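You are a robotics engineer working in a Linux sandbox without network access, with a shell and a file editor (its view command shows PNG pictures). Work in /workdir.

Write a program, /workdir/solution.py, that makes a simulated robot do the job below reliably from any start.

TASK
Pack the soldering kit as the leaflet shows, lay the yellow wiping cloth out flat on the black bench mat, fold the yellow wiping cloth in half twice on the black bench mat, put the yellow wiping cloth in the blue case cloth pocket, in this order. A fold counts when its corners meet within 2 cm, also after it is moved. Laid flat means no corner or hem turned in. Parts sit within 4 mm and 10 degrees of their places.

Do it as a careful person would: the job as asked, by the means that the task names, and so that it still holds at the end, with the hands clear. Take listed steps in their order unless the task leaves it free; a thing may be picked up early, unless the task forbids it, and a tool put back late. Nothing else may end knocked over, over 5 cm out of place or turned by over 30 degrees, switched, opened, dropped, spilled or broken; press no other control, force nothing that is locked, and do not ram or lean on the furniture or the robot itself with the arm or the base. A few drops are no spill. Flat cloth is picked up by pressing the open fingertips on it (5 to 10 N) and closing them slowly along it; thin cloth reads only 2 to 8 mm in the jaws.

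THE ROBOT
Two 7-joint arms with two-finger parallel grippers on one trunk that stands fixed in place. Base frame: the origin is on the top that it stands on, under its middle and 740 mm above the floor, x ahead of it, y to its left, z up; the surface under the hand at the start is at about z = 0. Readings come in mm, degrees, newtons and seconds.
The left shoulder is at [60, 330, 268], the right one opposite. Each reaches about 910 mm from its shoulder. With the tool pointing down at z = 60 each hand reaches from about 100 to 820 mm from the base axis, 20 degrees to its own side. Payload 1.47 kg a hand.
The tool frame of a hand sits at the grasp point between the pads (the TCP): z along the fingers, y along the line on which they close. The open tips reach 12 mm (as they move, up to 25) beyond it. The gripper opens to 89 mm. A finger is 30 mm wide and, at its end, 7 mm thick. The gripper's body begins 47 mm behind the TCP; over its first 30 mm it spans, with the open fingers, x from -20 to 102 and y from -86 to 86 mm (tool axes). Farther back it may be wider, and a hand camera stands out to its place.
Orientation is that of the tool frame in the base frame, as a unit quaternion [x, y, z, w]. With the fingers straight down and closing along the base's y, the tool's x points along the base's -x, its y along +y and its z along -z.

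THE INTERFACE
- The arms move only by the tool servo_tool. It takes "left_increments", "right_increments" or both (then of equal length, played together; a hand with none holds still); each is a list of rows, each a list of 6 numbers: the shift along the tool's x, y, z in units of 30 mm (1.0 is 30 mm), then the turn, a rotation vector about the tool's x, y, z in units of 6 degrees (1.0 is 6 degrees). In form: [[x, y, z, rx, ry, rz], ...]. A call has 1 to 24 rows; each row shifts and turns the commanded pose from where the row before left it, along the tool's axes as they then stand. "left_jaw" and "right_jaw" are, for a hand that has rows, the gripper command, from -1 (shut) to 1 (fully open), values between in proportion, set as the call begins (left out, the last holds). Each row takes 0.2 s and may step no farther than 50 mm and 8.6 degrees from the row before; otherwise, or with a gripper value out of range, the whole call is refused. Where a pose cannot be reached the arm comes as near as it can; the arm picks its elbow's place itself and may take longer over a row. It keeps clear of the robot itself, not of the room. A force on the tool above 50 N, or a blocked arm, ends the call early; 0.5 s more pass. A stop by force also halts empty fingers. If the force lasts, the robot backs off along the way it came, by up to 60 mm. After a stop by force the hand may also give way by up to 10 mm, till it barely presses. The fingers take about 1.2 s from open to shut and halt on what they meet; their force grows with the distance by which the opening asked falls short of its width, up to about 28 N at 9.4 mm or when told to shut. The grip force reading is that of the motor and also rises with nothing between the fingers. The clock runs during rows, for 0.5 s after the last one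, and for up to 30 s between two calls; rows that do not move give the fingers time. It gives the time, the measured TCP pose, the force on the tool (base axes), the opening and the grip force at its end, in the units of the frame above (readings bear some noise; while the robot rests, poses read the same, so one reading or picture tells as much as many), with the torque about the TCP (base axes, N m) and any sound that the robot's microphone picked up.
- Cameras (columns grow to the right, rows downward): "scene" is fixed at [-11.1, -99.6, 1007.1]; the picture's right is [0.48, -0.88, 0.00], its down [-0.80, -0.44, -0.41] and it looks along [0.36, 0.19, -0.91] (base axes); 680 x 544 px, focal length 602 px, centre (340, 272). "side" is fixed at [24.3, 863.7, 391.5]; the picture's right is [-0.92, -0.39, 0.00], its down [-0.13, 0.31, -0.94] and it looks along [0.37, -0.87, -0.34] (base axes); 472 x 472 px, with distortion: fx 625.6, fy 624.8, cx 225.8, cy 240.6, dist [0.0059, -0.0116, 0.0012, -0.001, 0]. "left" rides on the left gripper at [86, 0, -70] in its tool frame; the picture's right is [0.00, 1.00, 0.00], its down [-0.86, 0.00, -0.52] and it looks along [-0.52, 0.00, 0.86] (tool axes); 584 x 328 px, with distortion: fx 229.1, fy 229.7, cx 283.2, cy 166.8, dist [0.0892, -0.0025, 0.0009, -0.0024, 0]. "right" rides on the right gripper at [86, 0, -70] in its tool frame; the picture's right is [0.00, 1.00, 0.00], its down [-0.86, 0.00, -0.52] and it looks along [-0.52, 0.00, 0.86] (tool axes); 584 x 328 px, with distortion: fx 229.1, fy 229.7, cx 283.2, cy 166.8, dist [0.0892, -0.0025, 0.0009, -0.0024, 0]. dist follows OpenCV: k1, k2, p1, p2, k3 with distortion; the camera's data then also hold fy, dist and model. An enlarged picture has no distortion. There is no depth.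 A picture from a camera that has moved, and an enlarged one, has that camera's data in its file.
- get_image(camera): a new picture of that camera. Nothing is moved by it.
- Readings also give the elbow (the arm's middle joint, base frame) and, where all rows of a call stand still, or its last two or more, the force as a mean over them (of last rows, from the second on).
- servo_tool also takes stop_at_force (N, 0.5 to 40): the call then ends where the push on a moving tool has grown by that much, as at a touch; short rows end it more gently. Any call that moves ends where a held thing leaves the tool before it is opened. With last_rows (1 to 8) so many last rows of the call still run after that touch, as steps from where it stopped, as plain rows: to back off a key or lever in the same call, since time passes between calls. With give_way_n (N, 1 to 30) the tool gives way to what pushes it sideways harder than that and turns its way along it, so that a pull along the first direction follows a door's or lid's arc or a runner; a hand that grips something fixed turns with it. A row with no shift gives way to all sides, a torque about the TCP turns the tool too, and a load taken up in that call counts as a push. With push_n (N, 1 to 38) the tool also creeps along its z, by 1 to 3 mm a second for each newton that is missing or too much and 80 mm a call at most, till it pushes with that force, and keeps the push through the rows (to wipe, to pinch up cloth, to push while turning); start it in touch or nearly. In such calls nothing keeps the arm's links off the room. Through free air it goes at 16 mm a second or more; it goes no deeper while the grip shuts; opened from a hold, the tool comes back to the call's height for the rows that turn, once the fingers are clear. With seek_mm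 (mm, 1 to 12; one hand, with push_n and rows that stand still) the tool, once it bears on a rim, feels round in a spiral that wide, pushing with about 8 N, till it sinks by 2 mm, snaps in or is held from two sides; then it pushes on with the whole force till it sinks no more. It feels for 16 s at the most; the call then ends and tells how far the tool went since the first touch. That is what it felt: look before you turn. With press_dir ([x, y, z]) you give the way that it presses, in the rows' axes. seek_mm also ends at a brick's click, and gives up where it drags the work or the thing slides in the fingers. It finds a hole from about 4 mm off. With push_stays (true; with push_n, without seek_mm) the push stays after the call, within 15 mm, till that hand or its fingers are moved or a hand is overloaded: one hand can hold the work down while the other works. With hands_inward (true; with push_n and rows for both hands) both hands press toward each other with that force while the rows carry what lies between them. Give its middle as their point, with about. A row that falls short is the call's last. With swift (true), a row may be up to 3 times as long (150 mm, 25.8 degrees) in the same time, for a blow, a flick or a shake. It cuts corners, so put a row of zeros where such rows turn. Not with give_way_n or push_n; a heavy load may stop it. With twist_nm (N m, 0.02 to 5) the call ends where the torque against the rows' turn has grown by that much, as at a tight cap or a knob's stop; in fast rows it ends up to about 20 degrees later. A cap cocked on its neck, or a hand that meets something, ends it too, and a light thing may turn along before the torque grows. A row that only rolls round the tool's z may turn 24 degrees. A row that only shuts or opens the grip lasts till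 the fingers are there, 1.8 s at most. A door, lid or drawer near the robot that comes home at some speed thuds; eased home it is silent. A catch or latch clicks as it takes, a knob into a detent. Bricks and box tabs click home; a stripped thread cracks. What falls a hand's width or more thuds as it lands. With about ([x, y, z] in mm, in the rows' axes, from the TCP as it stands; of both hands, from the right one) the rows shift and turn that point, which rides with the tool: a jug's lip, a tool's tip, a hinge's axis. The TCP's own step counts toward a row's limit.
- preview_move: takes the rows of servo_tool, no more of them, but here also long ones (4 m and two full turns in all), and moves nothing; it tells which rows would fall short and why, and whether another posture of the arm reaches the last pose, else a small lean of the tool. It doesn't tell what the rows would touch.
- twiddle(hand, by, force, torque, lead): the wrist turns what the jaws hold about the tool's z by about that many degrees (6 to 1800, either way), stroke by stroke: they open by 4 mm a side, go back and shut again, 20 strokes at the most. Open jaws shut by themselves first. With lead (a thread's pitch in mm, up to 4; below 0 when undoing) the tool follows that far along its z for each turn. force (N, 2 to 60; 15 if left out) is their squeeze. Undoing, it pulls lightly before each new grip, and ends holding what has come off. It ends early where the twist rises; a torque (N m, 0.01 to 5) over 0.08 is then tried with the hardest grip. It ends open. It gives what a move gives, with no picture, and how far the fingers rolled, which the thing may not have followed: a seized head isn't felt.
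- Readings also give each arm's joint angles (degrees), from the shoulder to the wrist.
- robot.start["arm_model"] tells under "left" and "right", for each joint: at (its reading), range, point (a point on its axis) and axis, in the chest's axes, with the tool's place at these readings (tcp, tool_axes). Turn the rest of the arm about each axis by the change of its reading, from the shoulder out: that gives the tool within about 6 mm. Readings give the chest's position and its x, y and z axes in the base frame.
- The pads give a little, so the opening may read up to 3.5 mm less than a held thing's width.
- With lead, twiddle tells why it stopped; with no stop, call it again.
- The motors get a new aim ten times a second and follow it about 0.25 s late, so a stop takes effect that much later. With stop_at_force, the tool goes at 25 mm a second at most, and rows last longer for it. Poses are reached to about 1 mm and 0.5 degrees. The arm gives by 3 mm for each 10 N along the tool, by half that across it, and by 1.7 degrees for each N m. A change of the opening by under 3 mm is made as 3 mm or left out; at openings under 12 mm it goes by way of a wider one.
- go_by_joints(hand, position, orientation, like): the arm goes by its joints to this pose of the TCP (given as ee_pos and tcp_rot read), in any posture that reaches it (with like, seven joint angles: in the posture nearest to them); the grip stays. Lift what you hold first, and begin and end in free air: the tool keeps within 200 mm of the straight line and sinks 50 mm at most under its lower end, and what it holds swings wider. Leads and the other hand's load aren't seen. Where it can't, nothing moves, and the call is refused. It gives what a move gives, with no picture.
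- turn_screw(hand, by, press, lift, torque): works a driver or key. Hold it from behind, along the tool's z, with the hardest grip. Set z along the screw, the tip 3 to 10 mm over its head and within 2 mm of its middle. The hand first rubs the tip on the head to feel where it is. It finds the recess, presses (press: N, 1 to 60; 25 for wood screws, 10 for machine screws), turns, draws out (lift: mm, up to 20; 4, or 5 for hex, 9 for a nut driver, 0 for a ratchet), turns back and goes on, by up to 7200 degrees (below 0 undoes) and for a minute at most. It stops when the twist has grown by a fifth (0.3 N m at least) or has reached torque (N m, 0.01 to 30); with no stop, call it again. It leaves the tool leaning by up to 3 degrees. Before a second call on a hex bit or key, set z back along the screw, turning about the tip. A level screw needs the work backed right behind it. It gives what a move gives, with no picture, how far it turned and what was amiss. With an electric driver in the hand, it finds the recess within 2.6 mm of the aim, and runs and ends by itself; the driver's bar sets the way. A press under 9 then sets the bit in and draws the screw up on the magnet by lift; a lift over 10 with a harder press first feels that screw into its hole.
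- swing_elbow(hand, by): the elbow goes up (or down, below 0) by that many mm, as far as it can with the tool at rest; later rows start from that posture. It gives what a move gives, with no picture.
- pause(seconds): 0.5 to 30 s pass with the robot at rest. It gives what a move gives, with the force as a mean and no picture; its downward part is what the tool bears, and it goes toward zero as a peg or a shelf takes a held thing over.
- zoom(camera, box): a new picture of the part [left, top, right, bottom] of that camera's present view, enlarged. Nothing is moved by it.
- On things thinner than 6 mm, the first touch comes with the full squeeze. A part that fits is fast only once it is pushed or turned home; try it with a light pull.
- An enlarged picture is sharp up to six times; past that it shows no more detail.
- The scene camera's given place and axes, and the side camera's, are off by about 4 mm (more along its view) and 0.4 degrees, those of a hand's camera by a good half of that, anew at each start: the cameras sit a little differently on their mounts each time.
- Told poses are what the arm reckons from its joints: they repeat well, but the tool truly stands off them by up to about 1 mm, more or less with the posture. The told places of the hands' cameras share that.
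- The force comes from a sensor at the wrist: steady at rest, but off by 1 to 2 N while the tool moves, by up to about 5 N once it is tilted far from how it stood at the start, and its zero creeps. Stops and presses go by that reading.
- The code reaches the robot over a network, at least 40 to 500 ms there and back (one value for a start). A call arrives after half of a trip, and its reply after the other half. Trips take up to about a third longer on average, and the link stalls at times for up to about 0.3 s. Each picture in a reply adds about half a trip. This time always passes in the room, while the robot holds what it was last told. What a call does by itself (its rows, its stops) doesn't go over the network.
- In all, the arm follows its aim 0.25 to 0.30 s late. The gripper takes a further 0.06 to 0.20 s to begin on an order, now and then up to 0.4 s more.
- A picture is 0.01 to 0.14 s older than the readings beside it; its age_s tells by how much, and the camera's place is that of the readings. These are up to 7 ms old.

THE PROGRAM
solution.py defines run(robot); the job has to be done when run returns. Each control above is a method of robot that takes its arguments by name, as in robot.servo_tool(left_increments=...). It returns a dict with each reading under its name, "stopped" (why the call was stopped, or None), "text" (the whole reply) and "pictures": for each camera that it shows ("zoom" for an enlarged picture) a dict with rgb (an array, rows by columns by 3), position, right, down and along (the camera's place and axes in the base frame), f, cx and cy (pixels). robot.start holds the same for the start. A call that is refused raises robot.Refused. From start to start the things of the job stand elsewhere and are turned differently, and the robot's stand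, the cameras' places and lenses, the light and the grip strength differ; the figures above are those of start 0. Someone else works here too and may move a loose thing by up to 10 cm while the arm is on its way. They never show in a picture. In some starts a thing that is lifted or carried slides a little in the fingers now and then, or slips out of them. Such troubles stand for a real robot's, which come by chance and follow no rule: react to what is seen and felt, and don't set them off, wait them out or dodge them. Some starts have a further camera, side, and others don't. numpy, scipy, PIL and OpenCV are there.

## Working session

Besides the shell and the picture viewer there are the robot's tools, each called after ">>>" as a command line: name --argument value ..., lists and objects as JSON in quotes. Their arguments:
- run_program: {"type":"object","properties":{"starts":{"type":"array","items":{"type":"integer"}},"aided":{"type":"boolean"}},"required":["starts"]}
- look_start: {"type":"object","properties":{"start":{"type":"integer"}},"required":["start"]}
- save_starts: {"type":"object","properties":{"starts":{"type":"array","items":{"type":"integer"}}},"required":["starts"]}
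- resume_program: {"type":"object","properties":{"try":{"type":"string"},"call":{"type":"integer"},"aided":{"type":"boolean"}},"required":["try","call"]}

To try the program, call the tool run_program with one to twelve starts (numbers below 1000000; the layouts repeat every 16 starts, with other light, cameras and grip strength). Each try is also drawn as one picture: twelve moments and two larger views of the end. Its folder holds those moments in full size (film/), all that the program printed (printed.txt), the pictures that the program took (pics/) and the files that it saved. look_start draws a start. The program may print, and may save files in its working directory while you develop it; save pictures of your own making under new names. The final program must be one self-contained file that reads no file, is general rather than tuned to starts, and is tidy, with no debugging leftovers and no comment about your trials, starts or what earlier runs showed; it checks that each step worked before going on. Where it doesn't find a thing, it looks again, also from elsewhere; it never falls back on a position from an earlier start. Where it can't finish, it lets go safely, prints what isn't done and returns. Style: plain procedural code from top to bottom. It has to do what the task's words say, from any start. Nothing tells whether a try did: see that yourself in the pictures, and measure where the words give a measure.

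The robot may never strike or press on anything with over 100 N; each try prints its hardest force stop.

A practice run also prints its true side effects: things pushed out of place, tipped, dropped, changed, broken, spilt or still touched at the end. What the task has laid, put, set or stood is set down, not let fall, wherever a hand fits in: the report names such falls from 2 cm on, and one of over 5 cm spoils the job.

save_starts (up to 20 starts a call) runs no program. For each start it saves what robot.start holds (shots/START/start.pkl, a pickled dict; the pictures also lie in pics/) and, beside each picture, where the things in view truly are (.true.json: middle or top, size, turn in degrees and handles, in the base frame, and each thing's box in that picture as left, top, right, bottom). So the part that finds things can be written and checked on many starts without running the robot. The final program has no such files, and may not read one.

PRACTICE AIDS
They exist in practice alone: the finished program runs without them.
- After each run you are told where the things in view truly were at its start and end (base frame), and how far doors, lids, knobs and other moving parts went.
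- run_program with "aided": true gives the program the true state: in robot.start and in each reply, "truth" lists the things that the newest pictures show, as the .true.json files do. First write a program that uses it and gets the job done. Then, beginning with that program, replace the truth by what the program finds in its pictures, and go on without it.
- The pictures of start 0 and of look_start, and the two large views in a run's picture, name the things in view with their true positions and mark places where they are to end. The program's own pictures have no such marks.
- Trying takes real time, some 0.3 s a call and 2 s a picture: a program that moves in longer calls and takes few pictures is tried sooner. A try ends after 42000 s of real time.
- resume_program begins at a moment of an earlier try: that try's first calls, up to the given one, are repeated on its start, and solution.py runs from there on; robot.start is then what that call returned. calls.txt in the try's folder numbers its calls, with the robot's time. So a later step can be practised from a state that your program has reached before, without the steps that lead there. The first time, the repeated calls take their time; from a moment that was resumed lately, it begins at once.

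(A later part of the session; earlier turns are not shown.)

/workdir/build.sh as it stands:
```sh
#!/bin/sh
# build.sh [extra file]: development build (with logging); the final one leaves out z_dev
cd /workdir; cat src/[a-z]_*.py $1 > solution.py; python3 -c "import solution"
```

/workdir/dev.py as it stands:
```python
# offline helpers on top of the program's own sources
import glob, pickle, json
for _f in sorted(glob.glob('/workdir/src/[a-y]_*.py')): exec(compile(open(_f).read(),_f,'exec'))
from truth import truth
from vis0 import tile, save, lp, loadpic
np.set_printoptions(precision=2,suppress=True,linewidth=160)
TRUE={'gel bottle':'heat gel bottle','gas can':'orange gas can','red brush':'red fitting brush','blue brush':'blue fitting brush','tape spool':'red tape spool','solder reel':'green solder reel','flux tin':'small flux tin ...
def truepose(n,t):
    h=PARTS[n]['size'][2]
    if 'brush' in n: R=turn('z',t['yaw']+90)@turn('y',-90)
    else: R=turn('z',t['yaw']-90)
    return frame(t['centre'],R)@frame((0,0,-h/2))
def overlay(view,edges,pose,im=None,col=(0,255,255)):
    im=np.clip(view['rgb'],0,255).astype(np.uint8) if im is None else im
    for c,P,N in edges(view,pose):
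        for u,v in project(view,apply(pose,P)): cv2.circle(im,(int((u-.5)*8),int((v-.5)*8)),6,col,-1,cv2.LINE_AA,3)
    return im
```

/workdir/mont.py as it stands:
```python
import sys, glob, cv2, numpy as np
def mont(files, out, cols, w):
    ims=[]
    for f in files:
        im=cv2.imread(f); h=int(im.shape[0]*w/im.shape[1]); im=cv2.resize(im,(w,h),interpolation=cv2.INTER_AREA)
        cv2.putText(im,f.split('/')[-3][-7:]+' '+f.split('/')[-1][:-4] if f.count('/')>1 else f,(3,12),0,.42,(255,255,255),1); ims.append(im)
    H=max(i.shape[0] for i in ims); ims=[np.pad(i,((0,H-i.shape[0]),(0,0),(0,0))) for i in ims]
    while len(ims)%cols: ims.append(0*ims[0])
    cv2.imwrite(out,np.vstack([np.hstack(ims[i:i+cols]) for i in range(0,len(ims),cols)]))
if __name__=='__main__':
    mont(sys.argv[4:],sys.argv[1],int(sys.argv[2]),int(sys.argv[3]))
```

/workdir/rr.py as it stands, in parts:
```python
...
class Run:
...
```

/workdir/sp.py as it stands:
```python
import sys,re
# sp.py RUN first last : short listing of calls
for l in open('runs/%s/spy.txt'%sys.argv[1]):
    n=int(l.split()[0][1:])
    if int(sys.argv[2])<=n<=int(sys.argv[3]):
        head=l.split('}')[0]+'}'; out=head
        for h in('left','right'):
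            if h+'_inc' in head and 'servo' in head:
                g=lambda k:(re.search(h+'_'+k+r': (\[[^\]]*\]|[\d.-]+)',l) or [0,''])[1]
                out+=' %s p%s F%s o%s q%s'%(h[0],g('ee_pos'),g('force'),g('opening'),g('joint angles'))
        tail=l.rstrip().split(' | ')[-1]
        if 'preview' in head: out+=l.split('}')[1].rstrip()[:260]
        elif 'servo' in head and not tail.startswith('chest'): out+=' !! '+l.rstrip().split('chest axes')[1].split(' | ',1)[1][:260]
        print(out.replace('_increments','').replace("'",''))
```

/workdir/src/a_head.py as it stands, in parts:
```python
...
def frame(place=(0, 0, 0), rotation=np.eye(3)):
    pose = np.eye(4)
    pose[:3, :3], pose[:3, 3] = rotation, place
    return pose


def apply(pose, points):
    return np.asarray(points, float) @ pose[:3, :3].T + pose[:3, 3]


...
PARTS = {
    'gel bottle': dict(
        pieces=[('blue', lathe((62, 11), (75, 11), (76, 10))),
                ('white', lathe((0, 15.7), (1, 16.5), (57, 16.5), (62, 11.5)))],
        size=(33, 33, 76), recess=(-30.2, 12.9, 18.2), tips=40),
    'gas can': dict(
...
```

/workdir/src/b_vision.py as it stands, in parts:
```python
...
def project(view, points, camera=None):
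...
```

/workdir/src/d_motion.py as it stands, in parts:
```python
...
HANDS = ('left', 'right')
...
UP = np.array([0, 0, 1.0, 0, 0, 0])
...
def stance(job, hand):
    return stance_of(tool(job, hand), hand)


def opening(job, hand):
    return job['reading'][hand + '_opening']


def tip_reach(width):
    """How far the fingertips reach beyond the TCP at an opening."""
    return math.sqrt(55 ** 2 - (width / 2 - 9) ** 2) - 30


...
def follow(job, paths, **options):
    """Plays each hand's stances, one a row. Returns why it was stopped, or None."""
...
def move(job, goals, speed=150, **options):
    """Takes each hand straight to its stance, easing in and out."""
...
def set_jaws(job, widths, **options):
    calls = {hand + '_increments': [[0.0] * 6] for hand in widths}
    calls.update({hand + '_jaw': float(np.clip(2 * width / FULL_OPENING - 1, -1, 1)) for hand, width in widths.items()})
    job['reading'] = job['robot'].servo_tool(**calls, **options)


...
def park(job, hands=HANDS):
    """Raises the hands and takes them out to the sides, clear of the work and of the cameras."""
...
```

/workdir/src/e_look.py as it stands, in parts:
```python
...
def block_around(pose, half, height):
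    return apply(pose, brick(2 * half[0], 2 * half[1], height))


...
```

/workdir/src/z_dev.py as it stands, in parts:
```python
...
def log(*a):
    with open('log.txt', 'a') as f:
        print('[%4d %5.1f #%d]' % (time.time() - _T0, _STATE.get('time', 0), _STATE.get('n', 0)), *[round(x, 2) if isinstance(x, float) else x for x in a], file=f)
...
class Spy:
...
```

View /workdir/v/m.png

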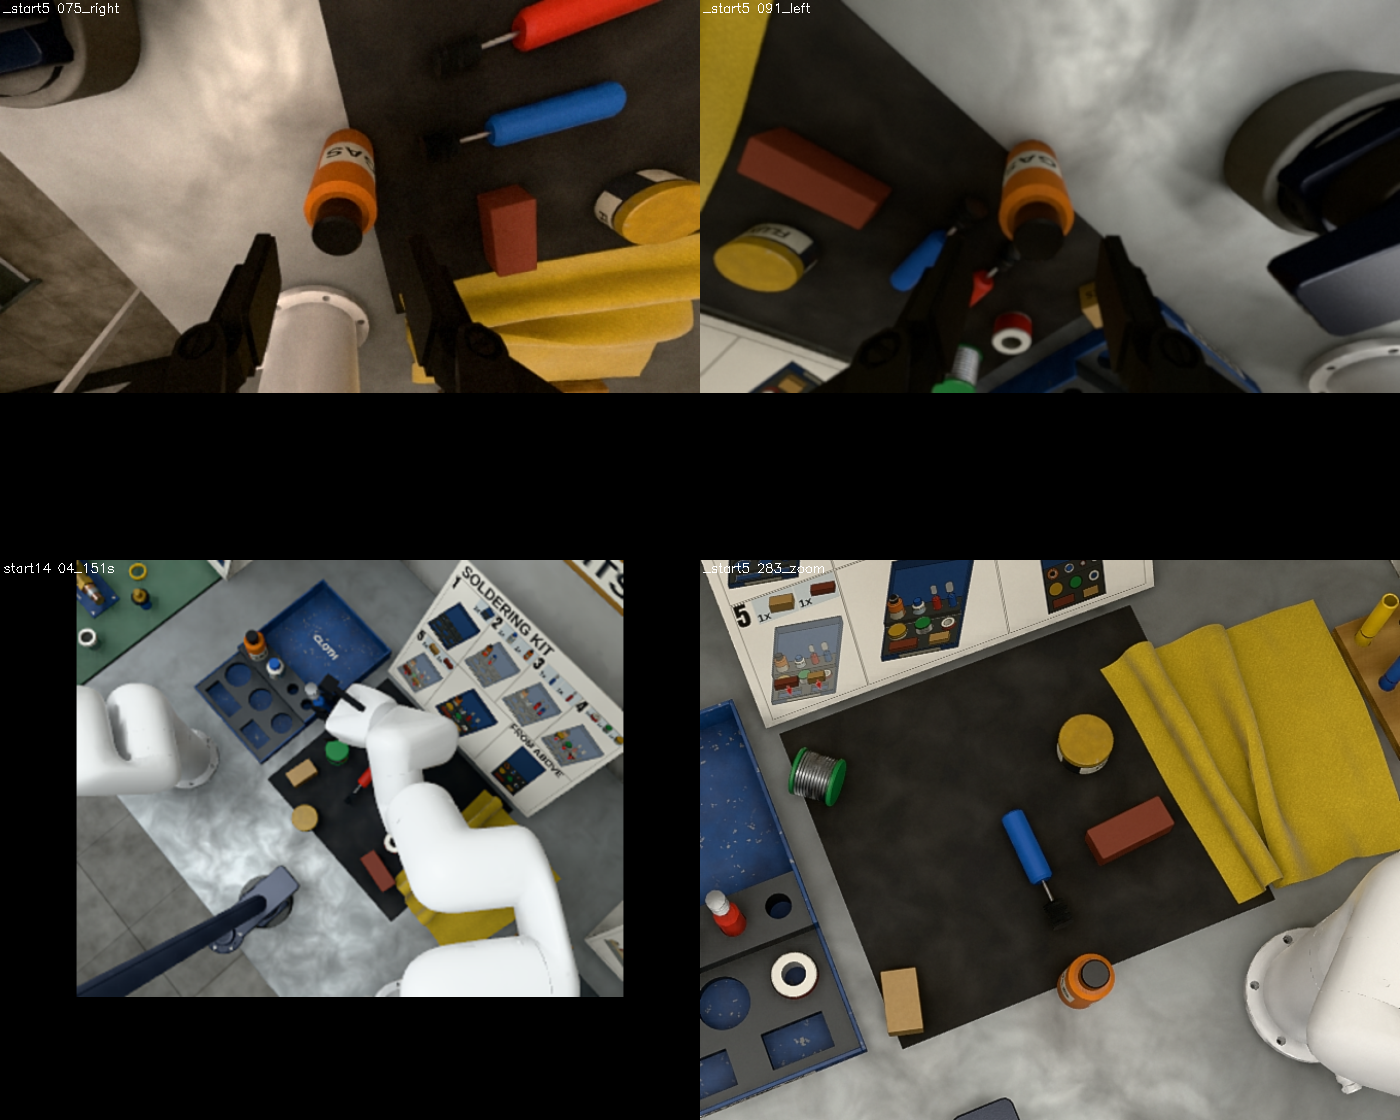

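```bash
cd /workdir && grep -H "left the tool\|LOST\|rim (0, 0)" runs/011_start{2,3,8,10,11,12,13}/log.txt runs/009_start*/log.txt | grep -v "009.*rim\|009.*LOST" | cut -c6-170; cat > t11.py <<'E'
# true in-hand slides: part centre / tilt in the tool frame between grip and insertion
from rr import *
import sys
for d in sorted(glob.glob('runs/%s_start*'%sys.argv[1])):
    r=Run(d); P={}
    for l in open(d+'/spy.txt'):
        if 'servo_tool' in l:
            n=int(l.split()[0][1:])
            P[n]={h:frame(ast.literal_eval(re.search(h+r'_ee_pos: (\[.*?\])',l).group(1)),Rotation.from_quat(ast.literal_eval(re.search(h+r'_tcp_rot: (\[.*?\])',l).group(1))).as_matrix()) for h in HANDS if h+'_ee_pos' in l}
    tl=lambda n,h:[P[k][h] for k in sorted(P) if k<=n and h in P[k]][-1]
    out=[];g=None
    for n,b in r.log:
        for p in PARTS:
            if b.startswith(p): name=p; hand=b.split()[2]
        t=r.T.get(n,{}).get(TRUE[name]) if b.startswith(('  gripped','  in hand')) else None
        if b.startswith('  gripped'): g=t and apply(np.linalg.inv(tl(n,hand)),t[0])
        if b.startswith('  in hand') and t and g is not None:
            dd=apply(np.linalg.inv(tl(n,hand)),t[0])-g; g=None
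            if np.abs(dd).max()>1.6 or t[2]>1: out.append((name,np.round(dd,1).tolist(),t[1],t[2]))
    print(d[5:],out)
E
python3 t11.py 011; python3 t11.py 009
```

```text
011_start10/log.txt:[ 288  95.8 #56]   carried stopped in row 6 (left hand): the held thing left the tool; the commanded pose is now the measured one 29.2
011_start10/log.txt:[ 288  95.8 #56] LOST gas can 29.2 [400.7  23.5 169.4  44.7  -0.2   0.2]
011_start10/log.txt:[ 531 165.3 #102]   rim (0, 0) [-1.1  1.2 -3.5  0.1  0.  -0.1] [2.6, 1.7, -0.6] [0.09, 0.09, 0.33]
011_start10/log.txt:[ 588 178.0 #114]   rim (0, 0) [ 0.1  0.6 -2.1  0.1 -0.1 -0.1] [2.8, 1.8, -0.7] [0.1, 0.11, 0.35]
011_start10/log.txt:[ 645 190.5 #126]   rim (0, 0) [-0.5  0.9 -2.9 -0.2 -0.1  0.2] [2.7, 2.0, -0.6] [0.08, 0.12, 0.36]
011_start10/log.txt:[ 684 199.7 #134] LOST red brush 22.0 [315.  270.9 114.1 -90.3  67.5   8.2]
011_start10/log.txt:[1371 371.6 #255]   carried stopped in row 12 (left hand): the held thing left the tool; the commanded pose is now the measured one 40.4
011_start10/log.txt:[1371 371.6 #255] LOST flux tin 40.4 [226.4 154.2 104.   14.9   0.   -0.2]
009_start2/log.txt:[ 598 196.9 #102]   carried stopped in row 10 (right hand): the held thing left the tool; the commanded pose is now the measured one 10.9
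009_start2/log.txt:[ 823 273.5 #143]   carried stopped in row 12 (right hand): the held thing left the tool; the commanded pose is now the measured one 30.1
011_start0 []
011_start10 [('red brush', [-1.6, 0.1, -0.1], -178.0, 0), ('red brush', [-1.7, -0.1, 0.3], -174.0, 0), ('tape spool', [-0.1, -0.2, 1.1], -131.0, 4), ('olive box', [0.8, 0.0, 1.8], 90.0, 1), ('abrasive block', [0.7, -0.2, -0.1], 90.0, 2)]
011_start11 [('red brush', [3.8, 0.9, -0.1], -180.0, 0)]
011_start12 [('tape spool', [-0.0, -1.0, 2.3], 15.0, 5)]
011_start13 [('tape spool', [-0.0, -0.3, 0.7], 53.0, 6)]
011_start14 []
011_start2 [('tape spool', [1.6, 0.5, 0.1], -37.0, 0), ('abrasive block', [-0.3, -0.7, 3.1], -90.0, 0)]
011_start3 [('red brush', [-1.7, -0.1, -0.0], 180.0, 0)]
011_start5 [('flux tin', [-1.6, 0.6, 6.6], -53.0, 0)]
011_start8 [('olive box', [-1.2, 0.3, 0.2], -90.0, 3)]
009_start0 []
009_start1 [('solder reel', [0.4, -0.4, 1.7], -178.0, 1), ('olive box', [0.4, 0.2, 0.7], -90.0, 5)]
009_start11 []
009_start13 [('tape spool', [0.1, -0.3, 0.4], 69.0, 6)]
009_start15 []
009_start2 []
009_start3 []
009_start4 []
009_start5 []
009_start6 []
009_start7 [('gas can', [1.6, 0.6, 1.2], 138.0, 0), ('red brush', [-0.6, 1.6, -1.3], 179.0, 0)]
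009_start9 []
```

```bash
cd /workdir
cat > ex.sh <<'E'
#!/bin/sh
# ex.sh RUN efile : embed the job state of RUN, then build with efile
cd /workdir; python3 - $1 > /tmp/state.py <<'P'
import pickle,sys,base64
j=pickle.load(open('runs/%s/job.pkl'%sys.argv[1],'rb'))
for c in j['cameras'].values(): c['rgb']=c['rgb'].shape; c['masks']={}
print('_JOB=%r'%base64.b64encode(pickle.dumps(j)))
P
cat e0.py >> /tmp/state.py; cat $2 >> /tmp/state.py; ./build.sh /tmp/state.py
E
chmod +x ex.sh; cat > e0.py <<'E'
import base64
def restore(robot):
    job = pickle.loads(base64.b64decode(_JOB))
    for c in job['cameras'].values(): c['rgb'] = np.zeros(c['rgb'], np.float32)
    job['robot'] = Spy(robot)
    job['reading'] = job['robot'].pause(seconds=.5)
    return job
def truth_cloth(job, camera='scene', label=''):
    if camera == 'scene':
        whole = job['cameras'][camera]
        px = project(whole, block_around(job['mat'] @ frame((0, -40, 0)), (190, 240), 30)) if label[:1] != 'P' else project(whole, block_around(job['case'], (190, 130), 30))
        size = np.array([680, 544]); half = min(max(np.ptp(px, axis=0) / size), 1) * size / 2
        mid = np.clip((px.min(0) + px.max(0)) / 2, half, size - half)
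        r = job['robot'].zoom(camera='scene', box=[int(v) for v in np.r_[mid - half, mid + half]])
    else:
        r = job['robot'].get_image(camera=camera)
    for t in r.get('truth') or []:
        if t['name'] == 'yellow wiping cloth':
            log(label, {k: (np.array(v).astype(int).tolist() if isinstance(v, list) else v) for k, v in t.items() if k not in ('box', 'name', 'corners')})
            return np.array(t['own_corners'])
    log(label, 'no truth')
def A(*a): return np.array(a, float)
def press_shut(job, hands, force=7):
    rows = {h + '_increments': [[0.0] * 6] * 2 for h in hands}
    job['reading'] = job['robot'].servo_tool(**rows, push_n=force)
    rows = {h + '_increments': [[0.0] * 6] * 7 for h in hands}
    job['reading'] = job['robot'].servo_tool(**rows, push_n=force, **{h + '_jaw': -1.0 for h in hands})
    log('pinch', [(stance(job, h), opening(job, h), job['reading'][h + '_force']) for h in hands], job['reading']['stopped'])
def goto(job, goals, speed=150):
    s = move(job, goals, speed)
    off = {h: np.abs(stance(job, h) - g).max() for h, g in goals.items()}
    if s or max(off.values()) > 3: log('OFF', s, off, job['reading']['text'][:300])
E
cat > e3.py <<'E'
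def run(robot):
    job = restore(robot)
    c = truth_cloth(job, label='start')
    near, far = c[0], c[3]
    W = 24
    z = tip_reach(W) + 8
    set_jaws(job, {'left': W, 'right': W})
    g = {'right': A(near[0] + 15, near[1] - 11, z, 0, 0, 0), 'left': A(far[0] - 15, far[1] - 14, z, 0, 0, 0)}
    goto(job, {h: s + 200 * UP for h, s in g.items()}, 220)
    goto(job, g)
    press_shut(job, HANDS)
    truth_cloth(job, 'left', 'pinched'); truth_cloth(job, 'right')
    g = {h: stance(job, h) + 12 * UP for h in HANDS}
    goto(job, g)
    m = job['mat'][:3, 3]
    e = {'right': A(m[0] - 122, m[1] + 150, z + 8, 0, 0, 0), 'left': A(m[0] + 122, m[1] + 150, z + 8, 0, 0, 0)}
    goto(job, e, 100)
    truth_cloth(job, 'left', 'dragged'); truth_cloth(job, 'right')
    goto(job, {h: s - 10 * UP for h, s in e.items()})
    set_jaws(job, {'left': 40, 'right': 40})
    goto(job, {h: s + 150 * UP for h, s in e.items()})
    park(job)
    truth_cloth(job, label='end')
E
./ex.sh 011_start12 e3.py; tail -3 runs/011_start12/calls.txt
```

```text
240 366.7 s servo_tool
241 369.9 s servo_tool
242 370.1 s get_image
```

>>> resume_program --try "011_start12" --call 242 --aided true

```text
start 12: the program ran to its end; ended at 409 s after 23 calls; force stops 0; side effects: none; picture: runs/012_start12/film.png
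truly, at the start (base frame, mm): orange gas can middle [455.0, -57.0, 55.0], turned 147.0 degrees; heat gel bottle middle [426.0, 22.0, 40.0], turned 18.0 degrees; red fitting brush middle [281.0, 63.0, 13.0], turned -71.0 degrees; blue fitting brush middle [280.0, 0.0, 13.0], turned -90.0 degrees; small flux tin middle [353.0, -80.0, 18.0], turned 10.0 degrees; green solder reel middle [382.0, 130.0, 23.0], turned -97.0 degrees; red tape spool middle [153.0, -70.0, 14.0], turned 13.0 degrees; brown abrasive block middle [244.0, -71.0, 15.0], turned 41.0 degrees; small olive box middle [214.0, 135.0, 16.0], turned -163.0 degrees; yellow wiping cloth middle [309.0, -221.0, 6.0], its own corners [[175.0, -148.0, 3.0], [168.0, -327.0, 1.0], [441.0, -354.0, 1.0], [446.0, -119.0, 4.0]], 64% lying open; black bench mat top [322.0, 0.0, 2.0], turned 90.0 degrees; blue case cloth pocket top [431.0, 330.0, 4.0], turned 90.0 degrees; yellow pipe tail middle [363.0, -386.0, 49.0], turned 90.0 degrees; blue pipe tail middle [311.0, -386.0, 49.0], turned 90.0 degrees; soldering kit leaflet middle [595.0, -10.0, 133.0], turned -90.0 degrees; red pipe tail middle [259.0, -386.0, 49.0], turned 90.0 degrees
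truly, at the end (base frame, mm): orange gas can middle [314.0, 404.0, 57.0], turned 148.0 degrees; heat gel bottle middle [316.0, 343.0, 42.0], turned 17.0 degrees; red fitting brush middle [315.0, 292.0, 64.0], turned 179.0 degrees; blue fitting brush middle [315.0, 247.0, 64.0], turned 167.0 degrees; small flux tin middle [252.0, 400.0, 20.0], turned 11.0 degrees; green solder reel middle [252.0, 326.0, 25.0], turned -97.0 degrees; red tape spool middle [252.0, 257.0, 16.0], turned 15.0 degrees; brown abrasive block middle [195.0, 379.0, 17.0], turned 90.0 degrees; small olive box middle [196.0, 274.0, 18.0], turned -90.0 degrees; yellow wiping cloth middle [309.0, 52.0, 5.0], its own corners [[178.0, 109.0, 3.0], [155.0, -72.0, 3.0], [427.0, -118.0, 3.0], [420.0, 156.0, 3.0]], 79% lying open; black bench mat top [322.0, 0.0, 2.0], turned 90.0 degrees; blue case cloth pocket top [431.0, 330.0, 4.0], turned 90.0 degrees; manifold leaflet middle [509.0, -670.0, 133.0], turned -90.0 degrees; push-fit stop end middle [194.0, -553.0, 15.0], turned 90.0 degrees; blue pipe tail middle [311.0, -386.0, 49.0], turned 90.0 degrees; yellow pipe tail middle [363.0, -386.0, 49.0], turned 90.0 degrees
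```

```bash
cd /workdir; cut -c1-330 runs/012_start12/log.txt; ls runs/012_start12/pics | grep png | tr '\n' ' '; python3 mont.py v/m.png 3 560 $(ls runs/012_start12/pics/*.png | grep -v "/000_")
```

```text
[1336 371.5 #2] start {'centre': [309, -221, 6], 'top_z': 31.0, 'own_corners': [[175, -148, 3], [168, -327, 1], [441, -354, 1], [446, -119, 4]], 'lies_open': 0.64}
[1416 384.8 #7] pinch [(array([ 432. , -135.6,   28.9,   -0.1,   -0.2,   -0.7]), 2.5, [-0.9, 1.5, 8.0]), (array([ 191.7, -156.9,   33.3,    0.2,   -0.1,    0.3]), 3.2, [-1.0, -0.2, 7.6])] None
[1421 384.8 #8] pinched {'centre': [309, -218, 6], 'top_z': 28.0, 'own_corners': [[175, -148, 3], [168, -327, 1], [441, -354, 1], [446, -120, 4]], 'lies_open': 0.64}
[1428 384.8 #9]  {'centre': [309, -218, 6], 'top_z': 28.0, 'own_corners': [[175, -148, 3], [168, -327, 1], [441, -354, 1], [446, -120, 4]], 'lies_open': 0.64}
[1443 386.6 #10] OFF None {'left': np.float64(5.199999999999996), 'right': np.float64(3.0)} time: 386.6
left_ee_pos: [430.8, -133.9, 35.7]
left_tcp_rot: [0.001, 1.0, -0.003, 0.001]
left_force: [0.8, 1.1, 0.3]
left_ft_torque: [-0.17, 0.15, -0.01]
left_opening: 2.5
left_grasp_force: 23.5
left_joint angles: [77.8, 42.5, -31.8, 96.4, 28.3, 49.0, -146.2]
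left_elbow: [135.9, 110.0, 454.0]
right_
[1506 390.9 #12] dragged {'centre': [309, 51, 6], 'top_z': 30.0, 'own_corners': [[178, 108, 3], [155, -74, 3], [427, -118, 3], [421, 156, 3]], 'lies_open': 0.78}
[1513 390.9 #13]  {'centre': [309, 51, 6], 'top_z': 30.0, 'own_corners': [[178, 108, 3], [155, -74, 3], [427, -118, 3], [421, 156, 3]], 'lies_open': 0.78}
[1527 392.6 #14] OFF None {'right': np.float64(5.281879129016076), 'left': np.float64(0.18187912901607461)} time: 392.6
left_ee_pos: [443.1, 149.9, 31.1]
left_tcp_rot: [0.001, 1.0, -0.001, 0.0]
left_force: [-0.1, 1.2, 0.8]
left_ft_torque: [-0.15, 0.18, -0.02]
left_opening: 2.5
left_grasp_force: 24.0
left_joint angles: [69.5, 17.8, -42.4, 137.9, 23.7, 30.9, -172.2]
left_elbow: [137.0, 224.0, 535.0]
right_e
[1565 397.6 #16] OFF None {'right': np.float64(5.618120870983915), 'left': np.float64(0.8302220998165808)} time: 397.6
left_ee_pos: [442.9, 149.1, 190.6]
left_tcp_rot: [0.0, 1.0, 0.004, 0.001]
left_force: [1.0, 1.0, 0.1]
left_ft_torque: [-0.13, 0.14, -0.01]
left_opening: 39.5
left_grasp_force: 0.0
left_joint angles: [74.4, -9.2, -47.4, 130.1, -8.6, 56.5, -147.8]
left_elbow: [93.9, 351.9, 562.9]
right_ee_
[1597 408.5 #23] end {'centre': [309, 52, 5], 'top_z': 24.0, 'own_corners': [[178, 109, 3], [155, -72, 3], [427, -118, 3], [420, 156, 3]], 'lies_open': 0.79}
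279_scene.png 281_zoom.png 287_left.png 288_right.png 292_left.png 293_right.png 303_zoom.png 
```

View /workdir/v/m.png

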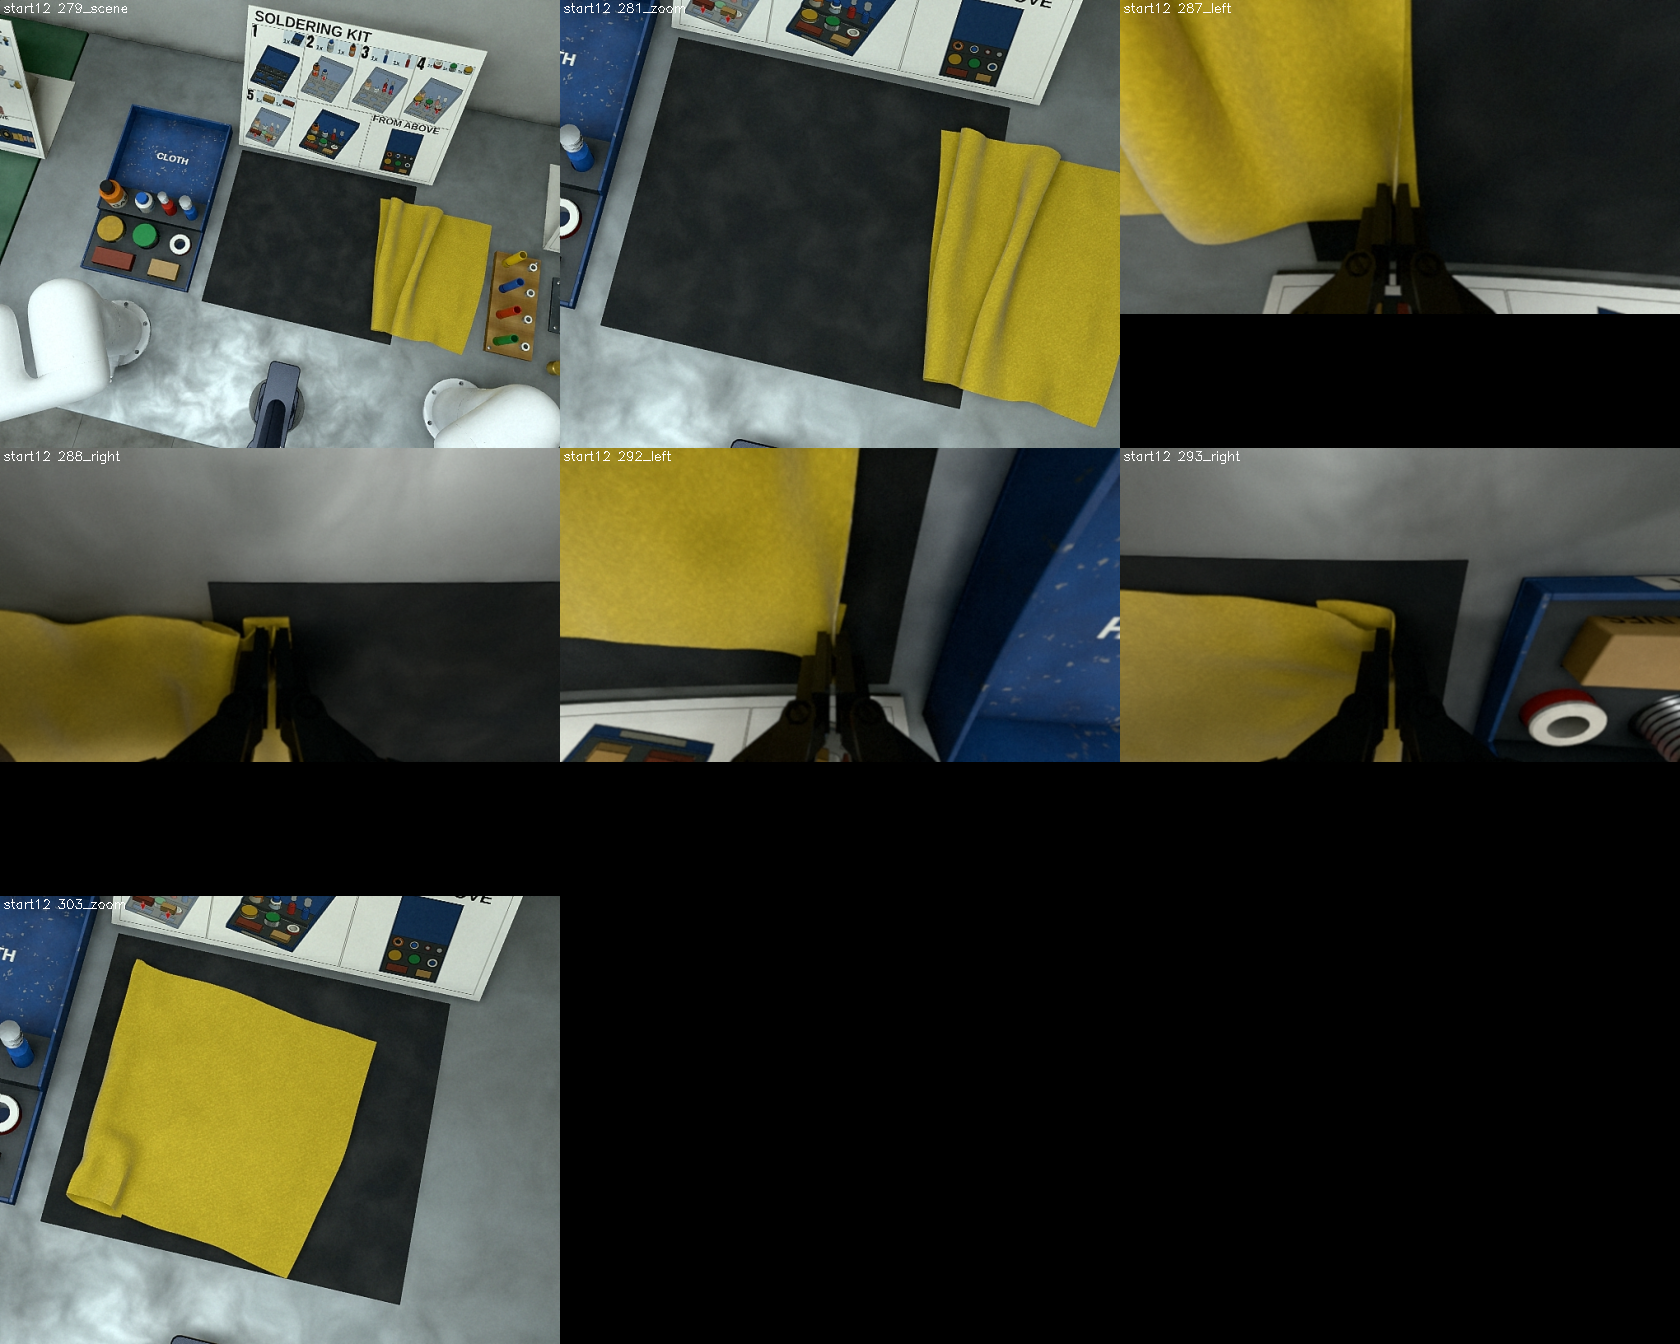

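```bash
cd /workdir
python3 sp.py 012_start12 5 17 | grep -v get_image | cut -c1-420
cat > e4.py <<'E'
def arc(job, ends, height, count=16):
    starts = {h: stance(job, h) for h in ends}
    t = np.linspace(0, 1, count + 1)[1:]
    share = (1 - np.cos(np.pi * t)) / 2
    s = follow(job, {h: starts[h] + np.outer(share, ends[h] - starts[h]) + np.outer(height * np.sin(np.pi * t) ** 1.5, UP) for h in ends})
    log('arc', s, [stance(job, h) - ends[h] for h in ends])

def run(robot):
    job = restore(robot)
    c = truth_cloth(job, label='start')
    fr, fl = c[2], c[3]
    W = 22
    z = tip_reach(W) + 7
    set_jaws(job, {'left': W, 'right': W})
    g = {'right': A(fr[0] - 14, fr[1] + 18, z, -90, 0, 0), 'left': A(fl[0] - 16, fl[1] - 12, z, 0, 0, 0)}
    goto(job, {h: s + 200 * UP for h, s in g.items()}, 220)
    goto(job, g)
    press_shut(job, HANDS)
    m = job['mat'][:3, 3]
    half = 114
    def both(x, z, y=m[1], half=half): return {'left': A(x, y + half, z, 0, 0, 0), 'right': A(x, y - half, z, -90, 0, 0)}
    goto(job, both(400, 120, -225, 110))
    goto(job, both(300, 325, -200))
    truth_cloth(job, 'left', 'hanging')
    goto(job, both(170, 325))
    job['robot'].pause(seconds=1)
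    truth_cloth(job, 'scene', 'hanging')
    goto(job, both(170, 292), 100)
    goto(job, both(415, 55), 100)
    goto(job, both(445, 30), 60)
    truth_cloth(job, 'left', 'laid')
    set_jaws(job, {'left': 34, 'right': 34})
    goto(job, both(445, 120))
    goto(job, {'left': A(330, 250, 300, 90, 0, 0), 'right': A(330, -250, 300, -90, 0, 0)}, 220)
    c = truth_cloth(job, label='flat')
    nl, nr, fr, fl = c
    set_jaws(job, {'left': W, 'right': W})
    g = {'right': A(fr[0] - 10, fr[1] + 16, z, -90, 0, 0), 'left': A(fl[0] - 10, fl[1] - 16, z, 90, 0, 0)}
    goto(job, {h: s + 100 * UP for h, s in g.items()}, 220)
    goto(job, g)
    press_shut(job, HANDS)
    truth_cloth(job, 'left', 'pinched')
    e = {'right': A(nr[0] + 16, nr[1] + 16, z + 2, -90, 0, 0), 'left': A(nl[0] + 16, nl[1] - 16, z + 2, 90, 0, 0)}
    arc(job, e, 100, 22)
    truth_cloth(job, 'left', 'over')
    set_jaws(job, {'left': 30, 'right': 30})
    goto(job, {h: s + 60 * UP for h, s in e.items()}, 80)
    truth_cloth(job, 'left', 'released')
    goto(job, {'left': A(330, 300, 300, 90, 0, 0), 'right': A(330, -300, 300, -90, 0, 0)}, 220)
    truth_cloth(job, label='fold 1')
E
sed -i "s/log('OFF', s, off, job\['reading'\]\['text'\]\[:300\])/log('OFF', s, {h: stance(job, h) - g for h, g in goals.items()})/" e0.py; ./ex.sh 011_start12 e4.py
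```

```text
#5 servo_tool real 11.3 sim 380.9 {right: 9, left: 9} l p[431.8, -134.0, 32.9] F[1.0, 1.1, 0.3] o24.0 q[78.0, 43.0, -32.2, 96.3, 29.0, 48.9, -146.6] r p[191.3, -158.9, 32.8] F[0.2, 0.1, 0.1] o24.0 q[54.3, -25.6, -3.2, 180.0, -2.8, 25.3, -125.8]
#6 servo_tool real 11.0 sim 382.1 {left: 2, right: 2, push_n: 7} l p[431.8, -134.2, 28.7] F[0.3, 1.8, 3.2] o24.0 q[77.8, 43.4, -31.8, 96.4, 29.2, 48.3, -146.7] r p[191.5, -158.4, 29.6] F[-0.8, -1.6, 6.3] o24.5 q[54.4, -24.1, -3.1, 179.9, -2.9, 24.0, -125.6]
#7 servo_tool real 41.5 sim 384.8 {left: 7, right: 7, push_n: 7, left_jaw: -1.0, right_jaw: -1.0} l p[432.0, -135.6, 28.9] F[-0.9, 1.5, 8.0] o2.5 q[77.6, 43.4, -31.6, 96.3, 29.2, 48.1, -146.8] r p[191.7, -156.9, 33.3] F[-1.0, -0.2, 7.6] o3.2 q[54.6, -25.2, -3.2, 179.7, -2.9, 25.2, -126.0]
#10 servo_tool real 15.2 sim 386.6 {left: 1, right: 1} l p[430.8, -133.9, 35.7] F[0.8, 1.1, 0.3] o2.5 q[77.8, 42.5, -31.8, 96.4, 28.3, 49.0, -146.2] r p[190.8, -158.4, 42.3] F[0.9, 0.0, 0.2] o2.5 q[54.5, -29.0, -3.1, 179.7, -3.0, 29.1, -125.9]
#11 servo_tool real 58.2 sim 390.9 {right: 18, left: 18} l p[443.0, 149.6, 41.8] F[0.1, 0.9, 0.1] o2.5 q[71.3, 15.9, -44.5, 138.0, 21.2, 32.2, -170.3] r p[200.1, 150.8, 41.6] F[1.5, -0.2, 0.2] o2.5 q[66.5, 22.5, 7.3, 121.6, -4.8, 36.1, -102.7]
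#14 servo_tool real 14.1 sim 392.6 {right: 1, left: 1} l p[443.1, 149.9, 31.1] F[-0.1, 1.2, 0.8] o2.5 q[69.5, 17.8, -42.4, 137.9, 23.7, 30.9, -172.2] r p[199.8, 152.5, 36.2] F[1.7, 2.0, 6.1] o2.8 q[66.5, 23.2, 7.3, 121.7, -5.1, 34.7, -102.4]
#15 servo_tool real 26.6 sim 395.2 {left: 1, right: 1, left_jaw: -0.101123595505618, right_jaw: -0.101123595505618} l p[443.0, 150.0, 31.1] F[1.0, 1.1, 0.3] o39.5 q[69.5, 17.8, -42.4, 137.9, 23.7, 30.9, -172.2] r p[200.3, 152.4, 37.1] F[-0.3, 0.0, -0.3] o39.5 q[66.4, 23.1, 7.4, 121.7, -5.1, 34.9, -102.3]
#16 servo_tool real 11.4 sim 397.6 {right: 8, left: 8} l p[442.9, 149.1, 190.6] F[1.0, 1.0, 0.1] o39.5 q[74.4, -9.2, -47.4, 130.1, -8.6, 56.5, -147.8] r p[198.1, 148.6, 185.3] F[0.4, -0.3, -0.2] o39.5 q[63.6, 8.4, 10.8, 114.1, -1.8, 58.3, -105.0]
#17 servo_tool real 4.0 sim 398.8 {left: 2} l p[443.2, 149.0, 260.5] F[1.0, 1.3, 0.3] o39.5 q[76.4, -14.9, -46.5, 122.0, -11.9, 68.7, -144.8]
```

>>> resume_program --try "011_start12" --call 242 --aided true

```text
start 12: the program ran to its end; ended at 444 s after 34 calls; force stops 0; side effects: none; picture: runs/013_start12/film.png
truly, at the start (base frame, mm): orange gas can middle [455.0, -57.0, 55.0], turned 147.0 degrees; heat gel bottle middle [426.0, 22.0, 40.0], turned 18.0 degrees; red fitting brush middle [281.0, 63.0, 13.0], turned -71.0 degrees; blue fitting brush middle [280.0, 0.0, 13.0], turned -90.0 degrees; small flux tin middle [353.0, -80.0, 18.0], turned 10.0 degrees; green solder reel middle [382.0, 130.0, 23.0], turned -97.0 degrees; red tape spool middle [153.0, -70.0, 14.0], turned 13.0 degrees; brown abrasive block middle [244.0, -71.0, 15.0], turned 41.0 degrees; small olive box middle [214.0, 135.0, 16.0], turned -163.0 degrees; yellow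 wiping cloth middle [309.0, -221.0, 6.0], its own corners [[175.0, -148.0, 3.0], [168.0, -327.0, 1.0], [441.0, -354.0, 1.0], [446.0, -119.0, 4.0]], 64% lying open; black bench mat top [322.0, 0.0, 2.0], turned 90.0 degrees; blue case cloth pocket top [431.0, 330.0, 4.0], turned 90.0 degrees; yellow pipe tail middle [363.0, -386.0, 49.0], turned 90.0 degrees; blue pipe tail middle [311.0, -386.0, 49.0], turned 90.0 degrees; soldering kit leaflet middle [595.0, -10.0, 133.0], turned -90.0 degrees; red pipe tail middle [259.0, -386.0, 49.0], turned 90.0 degrees
truly, at the end (base frame, mm): orange gas can middle [314.0, 404.0, 57.0], turned 148.0 degrees; heat gel bottle middle [316.0, 343.0, 42.0], turned 17.0 degrees; red fitting brush middle [315.0, 292.0, 64.0], turned 179.0 degrees; blue fitting brush middle [315.0, 247.0, 64.0], turned 167.0 degrees; small flux tin middle [252.0, 400.0, 20.0], turned 11.0 degrees; green solder reel middle [252.0, 326.0, 25.0], turned -97.0 degrees; red tape spool middle [252.0, 257.0, 16.0], turned 15.0 degrees; brown abrasive block middle [195.0, 379.0, 17.0], turned 90.0 degrees; small olive box middle [196.0, 274.0, 18.0], turned -90.0 degrees; yellow wiping cloth middle [312.0, -225.0, 6.0], its own corners [[175.0, -148.0, 3.0], [176.0, -342.0, 1.0], [447.0, -356.0, 1.0], [442.0, -110.0, 4.0]], 67% lying open; black bench mat top [322.0, 0.0, 2.0], turned 90.0 degrees; blue case cloth pocket top [431.0, 330.0, 4.0], turned 90.0 degrees; blue pipe tail middle [311.0, -386.0, 49.0], turned 90.0 degrees; yellow pipe tail middle [363.0, -386.0, 49.0], turned 90.0 degrees; red pipe tail middle [259.0, -386.0, 49.0], turned 90.0 degrees; green pipe tail middle [207.0, -386.0, 49.0], turned 90.0 degrees
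```

```bash
cd /workdir; cut -c1-300 runs/013_start12/log.txt;  python3 sp.py 013_start12 6 10 | grep -v get_image | cut -c1-520; python3 mont.py v/m.png 4 440 $(ls runs/013_start12/pics/*.png | tail -8)
```

```text
[   6 371.5 #2] start {'centre': [309, -221, 6], 'top_z': 31.0, 'own_corners': [[175, -148, 3], [168, -327, 1], [441, -354, 1], [446, -119, 4]], 'lies_open': 0.64}
[ 150 388.9 #7] pinch [(array([ 431.4, -131.4,   28.9,   -0.2,   -0.3,    0. ]), 1.2, [1.3, 0.2, 6.2]), (array([ 427.9, -335.6,   25.9,  -90. ,    0.2,    0.1]), 0.0, [0.2, -1.2, 5.7])] None
[ 163 390.3 #8] OFF stopped in row 4 (left hand): the held thing left the tool; the commanded pose is now the measured one {'left': array([ 14.1,  -6.4, -49.4,   0.2,  -0.2,   0.2]), 'right': array([ 12.2,  -0.2, -47.6,   0.1,   0.2,  -0.1])}
[ 176 393.5 #10] hanging {'centre': [312, -225, 6], 'top_z': 30.0, 'own_corners': [[175, -148, 3], [176, -342, 1], [447, -356, 1], [443, -112, 4]], 'lies_open': 0.67}
[ 190 399.2 #13] hanging {'centre': [312, -225, 6], 'top_z': 30.0, 'own_corners': [[175, -148, 3], [176, -342, 1], [447, -356, 1], [443, -112, 4]], 'lies_open': 0.67}
[ 221 408.3 #17] laid {'centre': [312, -225, 6], 'top_z': 30.0, 'own_corners': [[175, -148, 3], [176, -342, 1], [447, -356, 1], [443, -112, 4]], 'lies_open': 0.67}
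[ 272 416.2 #21] flat {'centre': [312, -225, 6], 'top_z': 30.0, 'own_corners': [[175, -148, 3], [176, -342, 1], [447, -356, 1], [442, -111, 4]], 'lies_open': 0.67}
[ 434 431.2 #26] pinch [(array([ 432.8, -127. ,   28.3,   90. ,   -0.4,    0.1]), 0.0, [-0.1, 4.5, 6.5]), (array([ 438.3, -341. ,   26.9,  -90.2,    1.7,    0.1]), 0.0, [0.0, -5.5, 7.1])] None
[ 439 431.2 #27] pinched {'centre': [312, -225, 6], 'top_z': 30.0, 'own_corners': [[175, -148, 3], [176, -342, 1], [447, -356, 1], [442, -111, 4]], 'lies_open': 0.67}
[ 461 433.6 #28] arc stopped in row 4 (left hand): the held thing left the tool; the commanded pose is now the measured one [array([229. , -13.3,  23.6,  -0.4,   1.4,  -0.2]), array([225.8,  37.4,  22. ,  -0.2,   0.7,  -0.1])]
[ 463 433.6 #29] over {'centre': [312, -225, 6], 'top_z': 30.0, 'own_corners': [[175, -148, 3], [176, -342, 1], [447, -356, 1], [442, -110, 4]], 'lies_open': 0.67}
[ 489 439.6 #31] OFF None {'right': array([ 12.2, -18. ,  -1.2,  -0.2,   3.6,  -1.7]), 'left': array([ 10.1,  20.1, -11.6,   1. ,   3.3,   0.3])}
[ 491 439.6 #32] released {'centre': [312, -225, 6], 'top_z': 30.0, 'own_corners': [[175, -148, 3], [176, -342, 1], [447, -356, 1], [442, -110, 4]], 'lies_open': 0.67}
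[ 505 443.5 #33] OFF None {'left': array([  1. , -34.8,  36.6,  -0.8,  -3.1,  -0.1]), 'right': array([-3.4, 31.2, -0.5, -0. , -3.5,  1.5])}
[ 507 443.5 #34] fold 1 {'centre': [312, -225, 6], 'top_z': 30.0, 'own_corners': [[175, -148, 3], [176, -342, 1], [447, -356, 1], [442, -110, 4]], 'lies_open': 0.67}
#6 servo_tool real 10.4 sim 382.0 {left: 2, right: 2, push_n: 7} l p[430.9, -130.5, 28.9] F[0.3, 1.0, 4.0] o22.0 q[77.8, 42.9, -31.7, 96.9, 28.5, 48.3, -146.4] r p[426.5, -336.3, 27.1] F[0.3, -0.1, 0.9] o22.0 q[45.4, 7.9, -44.3, 150.0, 13.9, 25.2, -101.5]
#7 servo_tool real 107.7 sim 388.9 {left: 7, right: 7, push_n: 7, left_jaw: -1.0, right_jaw: -1.0} l p[431.4, -131.4, 28.9] F[1.3, 0.2, 6.2] o1.2 q[77.6, 42.9, -31.4, 96.9, 28.1, 48.0, -146.3] r p[427.9, -335.6, 25.9] F[0.2, -1.2, 5.7] o0.0 q[45.0, 8.2, -43.7, 150.0, 14.5, 24.6, -101.7]
#8 servo_tool real 13.3 sim 390.3 {left: 6, right: 6} l p[414.1, -121.4, 70.6] F[0.9, 1.4, -0.1] o0.5 q[80.6, 35.5, -33.4, 101.4, 24.1, 50.4, -143.3] r p[412.2, -335.2, 72.4] F[0.4, 0.1, 0.1] o0.0 q[45.3, -7.6, -47.5, 152.2, -9.8, 33.5, -83.7] !! stopped in row 4 (left hand): the held thing left the tool; the commanded pose is now the measured one
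#9 servo_tool real 11.3 sim 393.5 {left: 12, right: 12} l p[300.0, -85.6, 324.9] F[1.1, 1.2, 0.1] o0.5 q[96.6, 0.0, -36.6, 101.0, 0.1, 79.0, -120.0] r p[300.1, -313.3, 325.0] F[0.4, -0.4, 0.1] o0.0 q[35.1, -51.4, -18.8, 138.6, -14.4, 91.1, -67.2]
```

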